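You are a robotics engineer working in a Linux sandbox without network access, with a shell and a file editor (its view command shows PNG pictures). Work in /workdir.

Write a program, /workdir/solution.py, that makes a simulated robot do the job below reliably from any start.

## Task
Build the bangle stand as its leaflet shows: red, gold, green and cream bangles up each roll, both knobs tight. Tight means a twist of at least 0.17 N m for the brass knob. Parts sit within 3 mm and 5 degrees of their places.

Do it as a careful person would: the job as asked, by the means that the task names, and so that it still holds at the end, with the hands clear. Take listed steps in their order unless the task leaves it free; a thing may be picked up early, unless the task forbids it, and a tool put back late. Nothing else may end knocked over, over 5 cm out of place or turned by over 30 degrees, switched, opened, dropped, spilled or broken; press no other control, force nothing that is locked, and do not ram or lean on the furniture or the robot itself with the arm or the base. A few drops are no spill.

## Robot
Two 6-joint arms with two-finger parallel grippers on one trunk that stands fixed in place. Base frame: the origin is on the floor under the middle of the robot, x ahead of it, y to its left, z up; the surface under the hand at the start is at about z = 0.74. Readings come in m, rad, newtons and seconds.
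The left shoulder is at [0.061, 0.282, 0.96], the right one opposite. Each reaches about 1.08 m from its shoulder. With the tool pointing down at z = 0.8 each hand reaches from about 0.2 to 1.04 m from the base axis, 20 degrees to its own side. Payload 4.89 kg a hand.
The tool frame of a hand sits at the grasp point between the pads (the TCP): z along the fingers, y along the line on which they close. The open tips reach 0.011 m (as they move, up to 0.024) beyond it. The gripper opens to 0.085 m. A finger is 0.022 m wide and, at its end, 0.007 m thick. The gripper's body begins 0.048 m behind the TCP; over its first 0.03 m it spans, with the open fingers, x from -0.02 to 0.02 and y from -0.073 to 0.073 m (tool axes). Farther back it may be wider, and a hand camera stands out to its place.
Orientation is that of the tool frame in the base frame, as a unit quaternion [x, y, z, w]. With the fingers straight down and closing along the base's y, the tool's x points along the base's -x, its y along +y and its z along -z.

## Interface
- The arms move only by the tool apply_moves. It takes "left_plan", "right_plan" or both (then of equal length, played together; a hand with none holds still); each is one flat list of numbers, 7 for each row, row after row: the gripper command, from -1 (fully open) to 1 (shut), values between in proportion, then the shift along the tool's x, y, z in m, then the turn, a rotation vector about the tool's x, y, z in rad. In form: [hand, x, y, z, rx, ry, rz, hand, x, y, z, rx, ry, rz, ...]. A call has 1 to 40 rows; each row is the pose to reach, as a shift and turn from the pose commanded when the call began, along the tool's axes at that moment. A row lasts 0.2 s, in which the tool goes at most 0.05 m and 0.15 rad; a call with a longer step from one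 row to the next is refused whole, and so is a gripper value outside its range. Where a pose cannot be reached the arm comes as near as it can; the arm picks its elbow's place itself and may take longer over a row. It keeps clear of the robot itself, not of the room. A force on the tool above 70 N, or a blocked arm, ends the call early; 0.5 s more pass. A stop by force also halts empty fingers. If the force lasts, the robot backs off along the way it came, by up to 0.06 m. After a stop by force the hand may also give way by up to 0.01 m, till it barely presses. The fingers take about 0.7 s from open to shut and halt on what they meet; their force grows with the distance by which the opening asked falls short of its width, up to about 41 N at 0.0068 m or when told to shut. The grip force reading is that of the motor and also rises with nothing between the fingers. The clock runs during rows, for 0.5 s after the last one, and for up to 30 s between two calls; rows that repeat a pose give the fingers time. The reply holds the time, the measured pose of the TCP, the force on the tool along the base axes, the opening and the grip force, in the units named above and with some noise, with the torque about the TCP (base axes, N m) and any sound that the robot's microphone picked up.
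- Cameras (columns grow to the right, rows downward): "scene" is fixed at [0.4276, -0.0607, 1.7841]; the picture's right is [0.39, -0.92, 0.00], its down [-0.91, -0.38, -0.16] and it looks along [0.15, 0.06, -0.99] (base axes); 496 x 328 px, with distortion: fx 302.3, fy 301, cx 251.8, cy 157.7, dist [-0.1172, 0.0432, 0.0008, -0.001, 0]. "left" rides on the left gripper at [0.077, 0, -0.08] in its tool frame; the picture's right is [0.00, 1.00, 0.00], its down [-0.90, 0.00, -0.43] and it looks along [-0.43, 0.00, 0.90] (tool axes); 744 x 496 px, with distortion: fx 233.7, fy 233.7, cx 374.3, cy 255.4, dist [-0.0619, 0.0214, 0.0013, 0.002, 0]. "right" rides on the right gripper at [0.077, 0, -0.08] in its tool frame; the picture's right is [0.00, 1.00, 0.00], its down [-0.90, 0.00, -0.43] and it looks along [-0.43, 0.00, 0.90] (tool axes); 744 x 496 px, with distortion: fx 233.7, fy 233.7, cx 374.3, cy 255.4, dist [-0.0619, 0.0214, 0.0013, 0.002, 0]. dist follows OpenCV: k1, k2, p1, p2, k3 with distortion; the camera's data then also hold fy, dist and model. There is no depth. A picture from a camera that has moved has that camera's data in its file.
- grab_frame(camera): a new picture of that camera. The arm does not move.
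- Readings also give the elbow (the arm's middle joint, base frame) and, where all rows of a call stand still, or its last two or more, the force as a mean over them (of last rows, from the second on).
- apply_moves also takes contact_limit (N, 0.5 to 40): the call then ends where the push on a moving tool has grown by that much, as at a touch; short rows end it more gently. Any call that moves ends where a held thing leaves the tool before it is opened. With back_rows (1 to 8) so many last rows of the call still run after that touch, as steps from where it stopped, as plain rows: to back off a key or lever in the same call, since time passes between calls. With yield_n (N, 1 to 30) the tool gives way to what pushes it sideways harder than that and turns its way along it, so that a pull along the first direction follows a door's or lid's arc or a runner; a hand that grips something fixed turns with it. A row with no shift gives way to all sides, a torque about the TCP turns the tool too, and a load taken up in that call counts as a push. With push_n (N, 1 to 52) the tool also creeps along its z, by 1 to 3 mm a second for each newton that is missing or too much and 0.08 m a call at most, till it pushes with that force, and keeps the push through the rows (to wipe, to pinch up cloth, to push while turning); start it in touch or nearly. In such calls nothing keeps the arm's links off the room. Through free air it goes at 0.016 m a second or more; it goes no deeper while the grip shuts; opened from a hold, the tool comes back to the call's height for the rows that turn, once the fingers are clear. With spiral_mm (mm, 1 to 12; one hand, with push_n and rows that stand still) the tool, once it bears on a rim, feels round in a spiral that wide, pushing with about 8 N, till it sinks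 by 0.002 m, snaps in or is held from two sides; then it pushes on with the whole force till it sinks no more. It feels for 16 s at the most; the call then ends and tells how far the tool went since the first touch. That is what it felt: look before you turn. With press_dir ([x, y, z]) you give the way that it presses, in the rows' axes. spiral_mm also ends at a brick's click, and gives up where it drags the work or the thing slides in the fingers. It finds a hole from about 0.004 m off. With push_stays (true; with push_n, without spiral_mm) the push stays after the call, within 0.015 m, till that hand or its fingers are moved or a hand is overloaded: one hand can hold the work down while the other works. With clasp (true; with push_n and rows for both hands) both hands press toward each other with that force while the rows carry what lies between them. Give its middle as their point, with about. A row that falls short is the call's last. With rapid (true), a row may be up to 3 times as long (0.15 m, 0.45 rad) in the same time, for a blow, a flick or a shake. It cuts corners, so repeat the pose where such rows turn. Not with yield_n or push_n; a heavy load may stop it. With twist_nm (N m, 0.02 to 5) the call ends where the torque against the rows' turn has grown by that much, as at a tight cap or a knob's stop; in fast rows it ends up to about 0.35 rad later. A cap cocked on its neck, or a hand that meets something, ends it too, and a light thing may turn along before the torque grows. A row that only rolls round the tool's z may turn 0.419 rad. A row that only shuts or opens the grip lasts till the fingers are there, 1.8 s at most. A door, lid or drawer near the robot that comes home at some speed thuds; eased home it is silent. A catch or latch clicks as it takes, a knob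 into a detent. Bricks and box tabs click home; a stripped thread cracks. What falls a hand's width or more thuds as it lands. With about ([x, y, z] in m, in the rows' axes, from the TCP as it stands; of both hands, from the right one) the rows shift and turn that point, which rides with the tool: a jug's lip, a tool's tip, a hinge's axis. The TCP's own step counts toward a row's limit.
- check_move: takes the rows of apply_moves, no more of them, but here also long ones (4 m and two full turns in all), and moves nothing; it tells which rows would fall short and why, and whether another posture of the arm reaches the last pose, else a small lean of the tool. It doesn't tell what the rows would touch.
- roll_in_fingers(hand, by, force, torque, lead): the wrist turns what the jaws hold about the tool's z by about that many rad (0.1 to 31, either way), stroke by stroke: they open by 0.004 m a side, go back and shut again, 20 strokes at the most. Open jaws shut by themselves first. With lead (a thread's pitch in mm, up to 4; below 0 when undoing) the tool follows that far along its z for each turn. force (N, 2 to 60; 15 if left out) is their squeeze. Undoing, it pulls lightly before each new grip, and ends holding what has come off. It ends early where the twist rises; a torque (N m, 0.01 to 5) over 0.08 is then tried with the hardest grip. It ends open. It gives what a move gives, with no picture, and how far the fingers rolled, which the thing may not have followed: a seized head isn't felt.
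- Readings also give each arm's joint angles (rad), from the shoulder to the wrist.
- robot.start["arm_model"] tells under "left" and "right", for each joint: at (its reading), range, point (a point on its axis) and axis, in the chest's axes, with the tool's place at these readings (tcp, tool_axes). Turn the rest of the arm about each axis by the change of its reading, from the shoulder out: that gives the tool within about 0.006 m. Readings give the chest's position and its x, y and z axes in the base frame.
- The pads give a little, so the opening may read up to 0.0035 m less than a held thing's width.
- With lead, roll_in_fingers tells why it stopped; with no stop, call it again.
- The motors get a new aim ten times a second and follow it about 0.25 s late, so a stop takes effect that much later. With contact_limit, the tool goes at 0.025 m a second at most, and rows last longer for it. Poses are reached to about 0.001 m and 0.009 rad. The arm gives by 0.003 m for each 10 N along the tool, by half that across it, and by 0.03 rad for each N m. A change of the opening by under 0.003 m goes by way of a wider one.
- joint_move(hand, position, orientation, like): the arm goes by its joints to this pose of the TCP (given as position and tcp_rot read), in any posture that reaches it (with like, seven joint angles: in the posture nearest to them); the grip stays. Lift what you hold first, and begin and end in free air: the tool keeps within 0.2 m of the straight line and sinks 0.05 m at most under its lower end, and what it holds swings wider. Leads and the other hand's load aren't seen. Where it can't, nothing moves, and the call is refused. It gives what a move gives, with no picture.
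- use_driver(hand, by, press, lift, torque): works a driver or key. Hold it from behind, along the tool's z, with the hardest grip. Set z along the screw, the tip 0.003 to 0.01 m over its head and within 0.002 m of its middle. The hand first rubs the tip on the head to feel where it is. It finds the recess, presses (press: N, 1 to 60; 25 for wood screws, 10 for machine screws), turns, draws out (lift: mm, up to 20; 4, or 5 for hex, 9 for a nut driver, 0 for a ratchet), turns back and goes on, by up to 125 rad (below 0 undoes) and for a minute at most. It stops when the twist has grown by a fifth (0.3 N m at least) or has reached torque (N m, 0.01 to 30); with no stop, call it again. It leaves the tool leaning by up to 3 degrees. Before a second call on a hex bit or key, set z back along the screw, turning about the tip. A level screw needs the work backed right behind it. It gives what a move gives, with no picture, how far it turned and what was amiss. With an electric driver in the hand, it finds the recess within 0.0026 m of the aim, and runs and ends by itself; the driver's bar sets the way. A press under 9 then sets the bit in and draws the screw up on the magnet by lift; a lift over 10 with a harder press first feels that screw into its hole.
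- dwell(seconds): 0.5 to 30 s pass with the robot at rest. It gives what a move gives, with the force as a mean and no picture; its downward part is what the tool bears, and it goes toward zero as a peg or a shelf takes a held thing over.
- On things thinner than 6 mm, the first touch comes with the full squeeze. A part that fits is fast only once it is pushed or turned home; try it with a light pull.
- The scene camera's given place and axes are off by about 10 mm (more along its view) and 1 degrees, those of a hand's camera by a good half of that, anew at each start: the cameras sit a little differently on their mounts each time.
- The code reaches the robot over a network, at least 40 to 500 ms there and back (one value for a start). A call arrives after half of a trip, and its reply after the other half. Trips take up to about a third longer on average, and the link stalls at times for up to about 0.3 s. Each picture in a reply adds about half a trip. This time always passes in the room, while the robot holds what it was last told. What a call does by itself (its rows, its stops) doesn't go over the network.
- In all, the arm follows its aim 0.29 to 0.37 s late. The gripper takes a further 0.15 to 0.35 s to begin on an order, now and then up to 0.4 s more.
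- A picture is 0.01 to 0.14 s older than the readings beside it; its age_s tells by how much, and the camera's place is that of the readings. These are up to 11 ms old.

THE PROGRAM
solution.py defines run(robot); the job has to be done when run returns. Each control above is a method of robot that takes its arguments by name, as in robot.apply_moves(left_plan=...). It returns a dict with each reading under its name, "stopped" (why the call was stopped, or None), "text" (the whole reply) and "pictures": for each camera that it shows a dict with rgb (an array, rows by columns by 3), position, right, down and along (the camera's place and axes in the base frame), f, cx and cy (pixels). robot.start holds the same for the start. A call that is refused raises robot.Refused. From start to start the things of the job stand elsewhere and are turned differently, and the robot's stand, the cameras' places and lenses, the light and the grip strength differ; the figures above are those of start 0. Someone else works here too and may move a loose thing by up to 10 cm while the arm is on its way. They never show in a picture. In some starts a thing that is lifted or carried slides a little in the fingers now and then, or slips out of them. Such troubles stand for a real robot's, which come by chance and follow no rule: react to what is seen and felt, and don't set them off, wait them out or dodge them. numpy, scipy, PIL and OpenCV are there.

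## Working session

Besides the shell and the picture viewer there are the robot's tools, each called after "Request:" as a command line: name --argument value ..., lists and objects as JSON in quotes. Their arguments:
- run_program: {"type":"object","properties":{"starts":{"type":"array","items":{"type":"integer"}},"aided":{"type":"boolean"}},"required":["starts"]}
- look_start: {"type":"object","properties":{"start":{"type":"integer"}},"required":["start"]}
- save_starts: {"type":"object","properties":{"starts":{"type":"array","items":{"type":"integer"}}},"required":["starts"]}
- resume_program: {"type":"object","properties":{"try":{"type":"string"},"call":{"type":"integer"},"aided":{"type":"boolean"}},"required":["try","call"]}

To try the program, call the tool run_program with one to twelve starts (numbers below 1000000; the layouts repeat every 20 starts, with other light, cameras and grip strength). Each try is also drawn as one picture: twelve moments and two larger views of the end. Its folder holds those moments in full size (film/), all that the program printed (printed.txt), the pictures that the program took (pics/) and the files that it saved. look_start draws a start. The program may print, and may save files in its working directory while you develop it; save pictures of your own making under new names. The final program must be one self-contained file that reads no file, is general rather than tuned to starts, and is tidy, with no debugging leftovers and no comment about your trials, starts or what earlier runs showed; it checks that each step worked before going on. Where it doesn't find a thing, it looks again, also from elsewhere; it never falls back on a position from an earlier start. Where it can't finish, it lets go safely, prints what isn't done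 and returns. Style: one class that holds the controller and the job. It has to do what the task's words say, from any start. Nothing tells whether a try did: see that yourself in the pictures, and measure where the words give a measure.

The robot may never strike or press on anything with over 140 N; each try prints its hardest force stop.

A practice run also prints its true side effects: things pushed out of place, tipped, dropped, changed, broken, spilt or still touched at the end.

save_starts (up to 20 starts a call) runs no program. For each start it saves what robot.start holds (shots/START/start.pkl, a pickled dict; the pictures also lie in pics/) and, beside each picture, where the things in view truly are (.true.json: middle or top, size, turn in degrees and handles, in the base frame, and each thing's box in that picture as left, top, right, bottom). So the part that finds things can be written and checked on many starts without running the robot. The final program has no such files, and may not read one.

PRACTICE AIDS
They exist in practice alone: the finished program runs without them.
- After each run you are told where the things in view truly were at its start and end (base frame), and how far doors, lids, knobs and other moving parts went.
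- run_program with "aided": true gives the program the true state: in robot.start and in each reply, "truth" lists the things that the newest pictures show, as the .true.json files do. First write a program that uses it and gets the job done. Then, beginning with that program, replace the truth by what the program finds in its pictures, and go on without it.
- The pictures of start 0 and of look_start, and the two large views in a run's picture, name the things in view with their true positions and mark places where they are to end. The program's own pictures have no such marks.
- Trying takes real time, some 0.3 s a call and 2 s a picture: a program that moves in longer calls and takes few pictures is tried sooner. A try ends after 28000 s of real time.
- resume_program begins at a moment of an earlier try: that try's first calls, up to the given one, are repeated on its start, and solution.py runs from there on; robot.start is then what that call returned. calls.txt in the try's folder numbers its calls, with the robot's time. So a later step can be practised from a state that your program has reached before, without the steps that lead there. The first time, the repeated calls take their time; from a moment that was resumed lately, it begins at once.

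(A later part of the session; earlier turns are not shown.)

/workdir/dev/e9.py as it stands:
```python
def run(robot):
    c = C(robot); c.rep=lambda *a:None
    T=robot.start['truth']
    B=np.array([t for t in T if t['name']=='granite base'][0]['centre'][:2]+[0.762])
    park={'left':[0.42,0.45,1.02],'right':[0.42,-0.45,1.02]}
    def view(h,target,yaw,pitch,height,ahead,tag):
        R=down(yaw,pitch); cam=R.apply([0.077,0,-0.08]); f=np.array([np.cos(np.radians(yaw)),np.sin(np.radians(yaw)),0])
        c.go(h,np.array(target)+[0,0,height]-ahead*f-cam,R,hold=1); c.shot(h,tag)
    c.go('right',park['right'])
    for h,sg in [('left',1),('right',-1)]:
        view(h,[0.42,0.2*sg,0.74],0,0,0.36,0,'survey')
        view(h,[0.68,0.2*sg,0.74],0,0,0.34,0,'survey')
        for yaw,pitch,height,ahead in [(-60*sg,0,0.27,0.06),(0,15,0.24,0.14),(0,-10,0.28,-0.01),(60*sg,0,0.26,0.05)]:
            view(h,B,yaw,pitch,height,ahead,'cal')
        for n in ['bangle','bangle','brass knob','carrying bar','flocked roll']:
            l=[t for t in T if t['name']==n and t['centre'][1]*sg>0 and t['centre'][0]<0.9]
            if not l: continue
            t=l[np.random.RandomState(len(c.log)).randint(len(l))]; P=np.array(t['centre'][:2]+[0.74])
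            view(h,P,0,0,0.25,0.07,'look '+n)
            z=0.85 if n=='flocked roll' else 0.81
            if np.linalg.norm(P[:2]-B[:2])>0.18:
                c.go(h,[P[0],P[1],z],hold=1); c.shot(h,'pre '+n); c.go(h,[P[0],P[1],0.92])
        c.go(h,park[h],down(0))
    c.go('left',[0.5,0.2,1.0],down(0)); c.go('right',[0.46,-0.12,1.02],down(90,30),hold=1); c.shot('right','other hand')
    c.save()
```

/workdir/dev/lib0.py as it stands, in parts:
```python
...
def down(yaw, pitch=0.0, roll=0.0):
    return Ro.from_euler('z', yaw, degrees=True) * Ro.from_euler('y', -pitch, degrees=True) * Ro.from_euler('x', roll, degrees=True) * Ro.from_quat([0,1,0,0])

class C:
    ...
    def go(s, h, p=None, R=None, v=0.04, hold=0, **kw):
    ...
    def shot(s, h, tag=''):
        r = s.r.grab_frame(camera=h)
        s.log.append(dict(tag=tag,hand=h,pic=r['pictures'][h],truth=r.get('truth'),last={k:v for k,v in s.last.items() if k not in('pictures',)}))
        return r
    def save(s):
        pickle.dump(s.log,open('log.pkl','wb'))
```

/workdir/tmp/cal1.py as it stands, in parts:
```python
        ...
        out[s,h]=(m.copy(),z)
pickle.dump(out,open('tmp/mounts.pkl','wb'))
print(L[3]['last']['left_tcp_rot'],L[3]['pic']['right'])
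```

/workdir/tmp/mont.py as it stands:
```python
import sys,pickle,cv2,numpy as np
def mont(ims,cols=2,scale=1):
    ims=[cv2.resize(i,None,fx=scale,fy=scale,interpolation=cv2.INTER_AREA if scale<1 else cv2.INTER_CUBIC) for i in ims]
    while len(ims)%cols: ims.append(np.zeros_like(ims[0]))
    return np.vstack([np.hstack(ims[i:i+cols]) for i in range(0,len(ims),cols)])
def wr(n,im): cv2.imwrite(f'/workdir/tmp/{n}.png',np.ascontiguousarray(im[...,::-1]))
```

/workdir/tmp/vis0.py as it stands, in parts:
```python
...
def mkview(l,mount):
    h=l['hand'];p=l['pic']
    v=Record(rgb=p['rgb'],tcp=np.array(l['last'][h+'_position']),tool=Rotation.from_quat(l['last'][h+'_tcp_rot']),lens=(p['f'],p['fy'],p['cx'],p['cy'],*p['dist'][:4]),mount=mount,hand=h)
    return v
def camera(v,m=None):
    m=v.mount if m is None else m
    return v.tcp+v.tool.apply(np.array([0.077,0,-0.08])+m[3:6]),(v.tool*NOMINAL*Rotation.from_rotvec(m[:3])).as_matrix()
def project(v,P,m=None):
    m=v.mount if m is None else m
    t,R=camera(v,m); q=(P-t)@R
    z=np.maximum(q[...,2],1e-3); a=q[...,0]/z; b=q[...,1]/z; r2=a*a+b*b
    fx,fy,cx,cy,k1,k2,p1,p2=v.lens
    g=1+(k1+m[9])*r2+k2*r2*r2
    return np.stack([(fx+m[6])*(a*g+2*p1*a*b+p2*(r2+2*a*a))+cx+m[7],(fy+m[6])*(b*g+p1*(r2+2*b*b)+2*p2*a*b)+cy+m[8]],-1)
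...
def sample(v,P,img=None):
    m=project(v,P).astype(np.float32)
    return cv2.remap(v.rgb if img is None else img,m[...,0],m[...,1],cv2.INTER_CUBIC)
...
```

View /workdir/tmp/a.png

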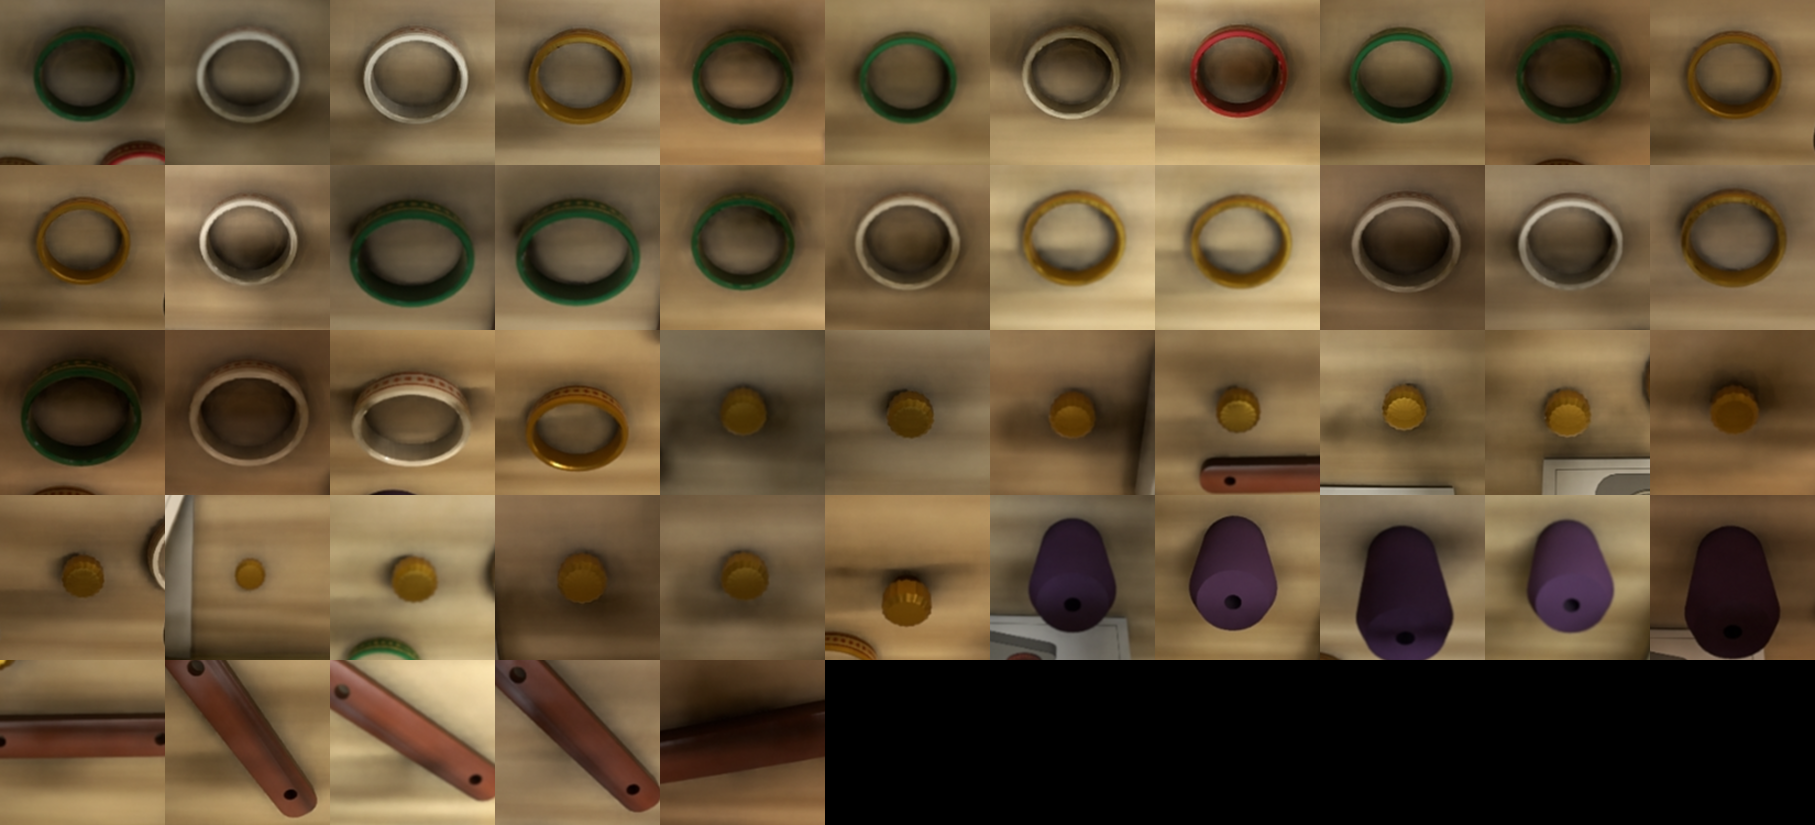

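```bash
cd /workdir; cat > tmp/truth.py <<'E'
import pickle,json,glob,numpy as np
def layout(s):
    s%=20; T={}
    best=[]
    for f in glob.glob(f'/workdir/shots/{s}/pics/*.true.json'):
        j=json.load(open(f)); j=j if isinstance(j,list) else j.get('things',j)
        best.append(j)
    return best
E
python - <<'E'
import json,glob
f=glob.glob('/workdir/shots/3/pics/*scene*.true.json')[0]
j=json.load(open(f)); print(type(j), str(j)[:600])
import pickle
S=pickle.load(open('/workdir/shots/3/start.pkl','rb')); print(S.keys())
for s in [1,2,3,4,6,8,11,15]:
    L=pickle.load(open(f'/workdir/runs/011_start{s}/log.pkl','rb'))
    print(s,[sum(t['name']=='bangle' for t in l['truth']) for l in L])
E
ls runs/011_start3/pics | head -5; cat runs/011_start3/pics/$(ls runs/011_start3/pics | grep json | head -1)
```

```text
<class 'dict'> {'time_s': 0.0, 'things': [{'name': 'granite base', 'centre': [0.639, 0.024, 0.802], 'size': [0.2, 0.092, 0.124], 'yaw': -101.0, 'tilt': 0, 'foot_top_z': [0.74, 0.864], 'box': [217, 122, 270, 199]}, {'name': 'bangle', 'centre': [0.598, 0.262, 0.747], 'size': [0.063, 0.061, 0.014], 'yaw': -16.0, 'tilt': 0, 'foot_top_z': [0.74, 0.754], 'box': [181, 123, 203, 138]}, {'name': 'bangle', 'centre': [0.59, -0.144, 0.747], 'size': [0.063, 0.061, 0.014], 'yaw': 86.0, 'tilt': 0, 'foot_top_z': [0.74, 0.754], 'box': [246, 206, 273, 230]}, {'name': 'bangle', 'centre': [0.653, -0.354, 0.747], 'size': [0.063,
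dict_keys(['stopped', 'text', 'clock', 'left_position', 'left_tcp_rot', 'left_ft_force', 'left_ft_torque', 'left_finger_gap', 'left_gripper_force', 'left_joint angles', 'left_elbow', 'right_position', 'right_tcp_rot', 'right_ft_force', 'right_ft_torque', 'right_finger_gap', 'right_gripper_force', 'right_joint angles', 'right_elbow', 'chest position', 'chest axes', 'pictures', 'arm_model'])
1 [8, 8, 8, 8, 8, 8, 8, 8, 8, 8, 8, 8, 8, 8, 8, 8, 8, 8, 8, 8, 8, 8, 8, 8, 8, 8, 8, 8, 8]
2 [8, 8, 8, 8, 8, 8, 8, 8, 8, 8, 8, 8, 8, 7, 8, 8, 8, 8, 8, 8, 8, 7, 7, 8, 8, 7]
3 [8, 8, 8, 8, 8, 8, 8, 8, 8, 8, 8, 8, 8, 8, 8, 8, 8, 8, 8, 8, 8, 8, 8, 8, 8, 8, 8, 8, 8]
4 [8, 8, 8, 8, 8, 8, 8, 8, 8, 8, 8, 8, 8, 8, 8, 8, 8, 8, 8, 8, 8, 8, 8, 8, 8, 8, 8]
6 [8, 8, 8, 8, 8, 8, 8, 8, 8, 8, 8, 8, 8, 8, 8, 8, 8, 8, 8, 8, 8, 8, 8, 8, 8]
8 [8, 8, 8, 8, 8, 8, 8, 8, 8, 8, 8, 8, 8, 8, 8, 8, 8, 8, 8, 8, 8, 8, 8, 8, 8, 8, 8, 8, 8, 8]
11 [8, 8, 8, 8, 8, 8, 8, 8, 8, 8, 8, 8, 8, 8, 8, 8, 8, 8, 8, 8, 8, 8, 8, 8, 8, 8, 8]
15 [8, 8, 8, 8, 8, 8, 8, 8, 8, 8, 8, 8, 8, 8, 8, 8, 8, 8, 8, 8, 8, 8, 8, 8, 8, 8, 8, 8]
000_left.json
000_left.png
000_right.json
000_right.png
000_scene.json
{"position": [0.4624, 0.1505, 1.171], "right": [-0.0011, 1.0, -0.0005], "down": [0.9032, 0.0012, 0.4293], "along": [0.4293, -0.0, -0.9032], "f": 233.7, "cx": 374.3, "cy": 255.4, "fy": 233.7, "dist": [-0.0619, 0.0214, 0.0013, 0.002, 0], "model": "radial", "age_s": 0.023}
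```

```bash
cd /workdir; cat > tmp/v.py <<'E'
import sys,time; sys.path.insert(0,'tmp')
from mont import *
from vis0 import *
M=pickle.load(open('tmp/mounts.pkl','rb'))
ims=[]
for s in [8,2,1]:
    L=pickle.load(open(f'runs/011_start{s}/log.pkl','rb'))
    S=[l for l in L if l['tag']=='survey']
    for l in [S[1],S[3]]:
        v=mkview(l,M[s,l['hand']][0])
        X,Y=np.meshgrid(np.arange(1.2,0.55,-0.002),np.arange(0.7,-0.7,-0.002),indexing='ij')
        im=sample(v,np.dstack([X,Y,np.full(X.shape,0.74)]))
        for x in np.arange(0.6,1.2,0.1): cv2.line(im,(0,int((1.2-x)/0.002)),(700,int((1.2-x)/0.002)),(0,255,255),1); cv2.putText(im,f'{x:.1f}',(0,int((1.2-x)/0.002)),0,0.4,(0,255,255))
        for y in np.arange(-0.6,0.7,0.1): cv2.line(im,(int((0.7-y)/0.002),0),(int((0.7-y)/0.002),400),(0,255,255),1); cv2.putText(im,f'{y:.1f}',(int((0.7-y)/0.002),10),0,0.4,(0,255,255))
        ims.append(im)
    print(s,[t for t in L[1]['truth'] if 'base' in t['name']])
wr('a',mont(ims,2,1.2))
import json,glob
for s in range(20):
    T={}
    for f in glob.glob(f'shots/{s}/pics/*.true.json'):
        for t in json.load(open(f))['things']: T[t['name'],tuple(t['centre'])]=t
    B=[t for t in T.values() if 'granite' in t['name']][0]
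    P=[t for t in T.values() if t['name'] in('bangle','flocked roll','brass knob','carrying bar')]
    print(s,len(P),B['centre'][:2],B['yaw'],[(t['name'][:5],round(t['centre'][0]-B['centre'][0],2),round(t['centre'][1]-B['centre'][1],2)) for t in P if t['centre'][0]-B['centre'][0]>0.15])
E
python tmp/v.py
```

```text
8 [{'name': 'granite base', 'centre': [0.645, -0.037, 0.802], 'size': [0.2, 0.092, 0.124], 'yaw': 10.0, 'tilt': 0, 'foot_top_z': [0.74, 0.864]}]
2 [{'name': 'granite base', 'centre': [0.535, -0.07, 0.802], 'size': [0.2, 0.092, 0.124], 'yaw': 2.0, 'tilt': 0, 'foot_top_z': [0.74, 0.864]}]
1 [{'name': 'granite base', 'centre': [0.629, -0.04, 0.802], 'size': [0.2, 0.092, 0.124], 'yaw': -99.0, 'tilt': 0, 'foot_top_z': [0.74, 0.864]}]
0 13 [0.681, 0.056] -85.0 []
1 13 [0.629, -0.04] -99.0 [('bangl', 0.25, 0.3)]
2 13 [0.535, -0.07] 2.0 [('bangl', 0.21, -0.4), ('flock', 0.17, -0.04)]
3 13 [0.639, 0.024] -101.0 [('flock', 0.17, -0.29), ('brass', 0.15, -0.18)]
4 13 [0.585, 0.005] -91.0 []
5 13 [0.699, 0.055] -91.0 [('bangl', 0.18, 0.27)]
6 13 [0.737, 0.065] -92.0 []
7 13 [0.562, -0.114] -102.0 [('bangl', 0.15, -0.34)]
8 13 [0.645, -0.037] 10.0 [('brass', 0.25, 0.26)]
9 13 [0.613, 0.059] -90.0 [('flock', 0.19, 0.27)]
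10 13 [0.687, 0.024] -93.0 [('brass', 0.16, 0.28), ('brass', 0.22, -0.31)]
11 13 [0.728, -0.002] 96.0 []
12 13 [0.633, 0.048] -90.0 []
13 13 [0.578, 0.146] -88.0 [('bangl', 0.2, -0.32), ('flock', 0.15, 0.17)]
14 13 [0.647, 0.004] -92.0 [('bangl', 0.26, 0.27)]
15 13 [0.793, 0.063] -19.0 []
16 13 [0.747, -0.027] -97.0 [('bangl', 0.22, -0.29), ('brass', 0.2, 0.31)]
17 13 [0.635, -0.064] -82.0 [('brass', 0.22, 0.3)]
18 13 [0.649, 0.026] -97.0 [('bangl', 0.18, -0.31), ('bangl', 0.15, -0.05), ('brass', 0.16, 0.1), ('brass', 0.16, -0.15)]
19 13 [0.672, -0.022] -96.0 [('brass', 0.16, 0.32)]
```

View /workdir/tmp/a.png

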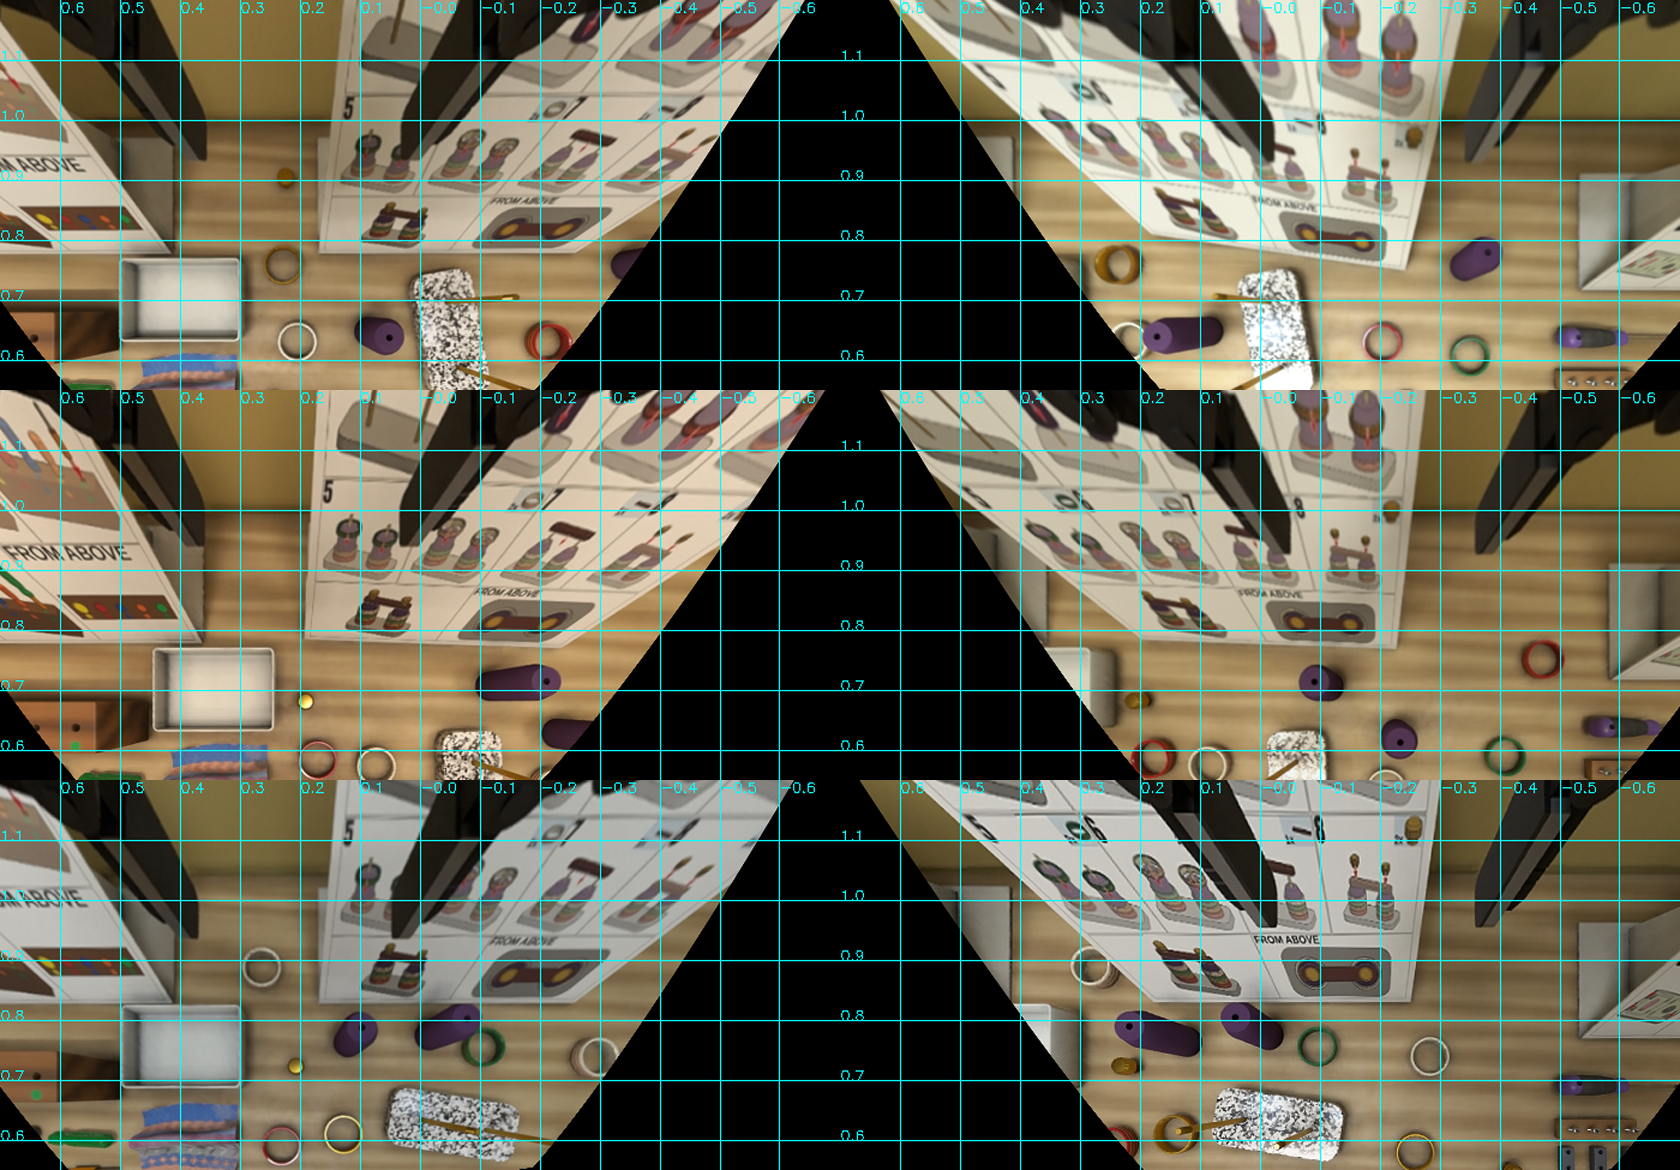

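```bash
cd /workdir; cat > tmp/v.py <<'E'
import sys,time; sys.path.insert(0,'tmp')
from mont import *
from vis0 import *
M=pickle.load(open('tmp/mounts.pkl','rb'))
def feat(v):
    f=np.log(cv2.GaussianBlur(v.rgb.astype(np.float32),(0,0),0.7)+6)
    F=np.dstack([f[...,0]-f[...,1],f[...,2]-f[...,1],f.mean(2)])
    return F-np.median(F[:280].reshape(-1,3),0)
pts={}
ims=[]
for s in [1,2,3,4,6,8,11,15]:
    L=pickle.load(open(f'runs/011_start{s}/log.pkl','rb'))
    for n,l in enumerate(L[:-1]):
        v=mkview(l,M[s,l['hand']][0]); F=feat(v); z=M[s,l['hand']][1]-0.022
        B=[t for t in l['truth'] if t['name']=='bangle']
        if n==1: ims.append(np.hstack([np.clip(128+F[:330,:,k]*g,0,255).astype(np.uint8) for k,g in ((0,300),(1,250))]))
        for t in l['truth']:
            c=np.array(t['centre']); a=np.linspace(0,6.28,24); cir=np.c_[np.cos(a),np.sin(a),0*a]
            if t['name']=='bangle':
                if len(B)<8: continue
                k=['red','gold','green','cream'][B.index(t)//2]; P=np.r_[c[:2],z+0.014]+cir*0.02875
            elif 'knob' in t['name']: k='knob'; P=np.r_[c[:2],z+0.022]+cir*0.007
            elif 'roll' in t['name']: k='roll'; P=np.r_[c[:2],z+0.078]+cir*0.012
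            elif 'carrying' in t['name']: k='bar'; P=np.r_[c[:2],z+0.012]+np.outer(np.linspace(-.04,.04,24),[np.cos(np.radians(t['yaw'])),np.sin(np.radians(t['yaw'])),0])
            else: continue
            u=project(v,P)
            if u.min()<5 or u[:,0].max()>738 or u[:,1].max()>280 or np.linalg.norm(camera(v)[0][:2]-c[:2])>0.25: continue
            pts.setdefault(k,[]).append(np.median(cv2.remap(F,u[None,:,0].astype('f'),u[None,:,1].astype('f'),1)[0],0))
for k,p in pts.items():
    print(k,len(p)); print(np.percentile(p,[1,5,50,95,99],axis=0).T.round(2))
wr('a',np.dstack([mont(ims,2,0.62)]*3))
im=np.full((900,900,3),255,np.uint8)
col=dict(red=(255,0,0),gold=(230,180,0),green=(0,160,0),cream=(150,150,150),knob=(255,100,0),roll=(150,0,200),bar=(100,40,20))
for k,p in pts.items():
    for u,v_,l in p: cv2.circle(im,(int(400+u*300),int(450-v_*300)),2,col[k],-1)
cv2.line(im,(400,0),(400,900),(0,0,0));cv2.line(im,(0,450),(900,450),(0,0,0))
wr('b',im)
E
python tmp/v.py
```

```text
red 76
[[ 0.15  0.2   0.63  1.03  1.08]
 [ 0.03  0.07  0.22  0.32  0.33]
 [-0.82 -0.73 -0.47  0.12  0.29]]
green 86
[[-0.86 -0.79 -0.55 -0.28 -0.26]
 [-0.26 -0.23 -0.13  0.13  0.17]
 [-1.   -0.86 -0.54  0.01  0.33]]
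bar 66
[[ 0.06  0.09  0.28  0.4   0.43]
 [-0.04 -0.01  0.12  0.25  0.26]
 [-0.8  -0.71 -0.42 -0.01  0.05]]
gold 70
[[-0.15 -0.11  0.08  0.15  0.15]
 [-0.79 -0.7  -0.47 -0.06  0.07]
 [-0.77 -0.69 -0.29  0.42  0.64]]
roll 81
[[ 0.17  0.18  0.21  0.26  0.27]
 [ 0.58  0.63  0.69  0.74  0.75]
 [-1.06 -0.88 -0.56 -0.41 -0.38]]
knob 66
[[-0.    0.01  0.14  0.2   0.23]
 [-1.34 -1.19 -0.86 -0.65 -0.61]
 [-1.01 -0.92 -0.57  0.14  0.2 ]]
cream 81
[[-0.14 -0.12 -0.1  -0.08 -0.07]
 [ 0.06  0.12  0.17  0.21  0.22]
 [ 0.13  0.2   0.38  0.49  0.56]]
```

View /workdir/tmp/a.png

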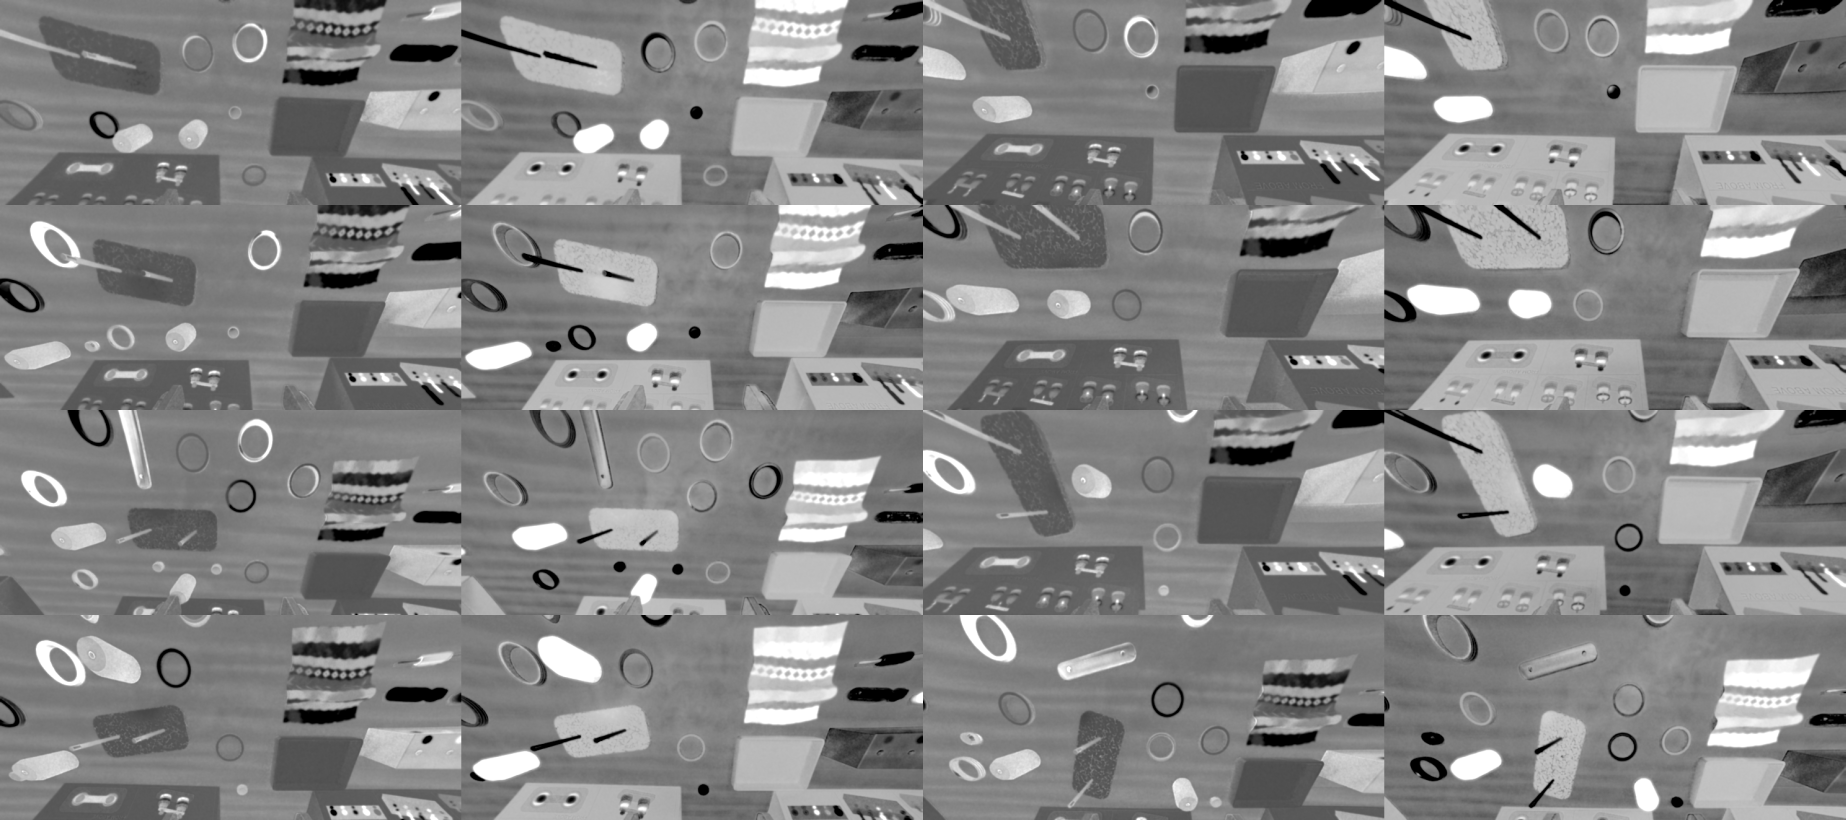

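View /workdir/tmp/b.png

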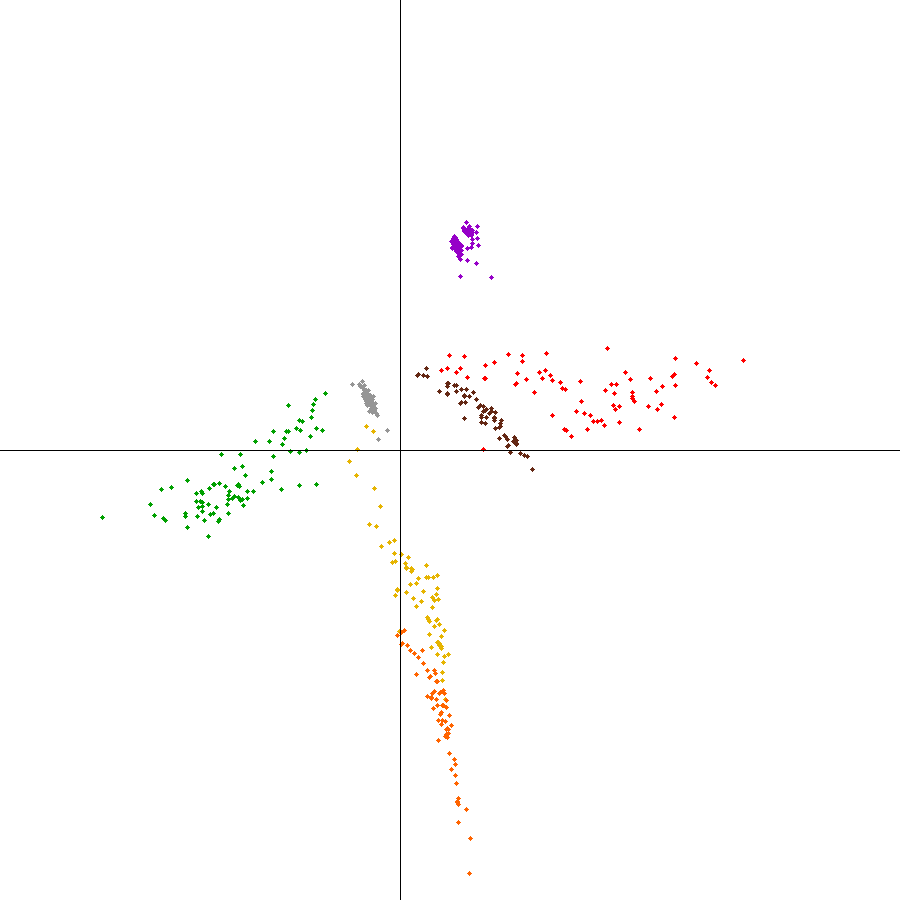

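```bash
cd /workdir; cat > dev/e10.py <<'E'
def run(robot):
    c = C(robot); c.rep=lambda *a:None
    T=robot.start['truth']
    B=np.array([t for t in T if t['name']=='granite base'][0]['centre'][:2]+[0.762])
    park={'left':[0.42,0.45,1.05],'right':[0.42,-0.45,1.05]}
    def margin(sg,p,R):
        w=p-0.242*R.apply([0,0,1]); rho=np.sqrt((w[0]-0.06)**2+(w[1]-0.42*sg)**2-0.134**2)-0.1
        return 0.817-np.hypot(rho,w[2]-0.96)
    def view(h,sg,target,yaw,pitch,roll,height,ahead,tag):
        R=down(yaw,pitch,roll); cam=R.apply([0.077,0,-0.08]); f=np.array([np.cos(np.radians(yaw)),np.sin(np.radians(yaw)),0])
        p=np.array(target)+[0,0,height]-ahead*f-cam
        while margin(sg,p,R)<0.015:
            d=np.array([0.06-p[0],0.42*sg-p[1],0]); p+=0.005*d/np.linalg.norm(d)
        c.go(h,p,R,hold=2); c.shot(h,tag)
        if c.last['stopped']: print(tag,c.last['stopped'])
    c.go('right',park['right'])
    for h,sg in [('left',1),('right',-1)]:
        view(h,sg,[0.42,0.2*sg,0.74],0,0,0,0.38,0,'survey')
        view(h,sg,[0.74,0.27*sg,0.74],0,0,0,0.38,0,'survey')
        for a in [(0,0,0,0.36,0.08),(-70*sg,0,0,0.25,0.06),(0,0,25,0.26,0.06),(0,0,0,0.22,0.06),(0,25,0,0.2,0.13),(0,0,-25,0.26,0.06),(70*sg,0,0,0.25,0.06)]:
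            view(h,sg,B,*a,'cal')
        c.go(h,park[h],down(0))
    r=robot.check_move(left_plan=[-1,-0.7,0,0,0,0,0]); print({k:v for k,v in r.items() if k!='truth'})
    print(robot.start['arm_model']['left'])
    c.save()
E
cat dev/lib0.py dev/e10.py > solution.py
```

```text
(no output)
```

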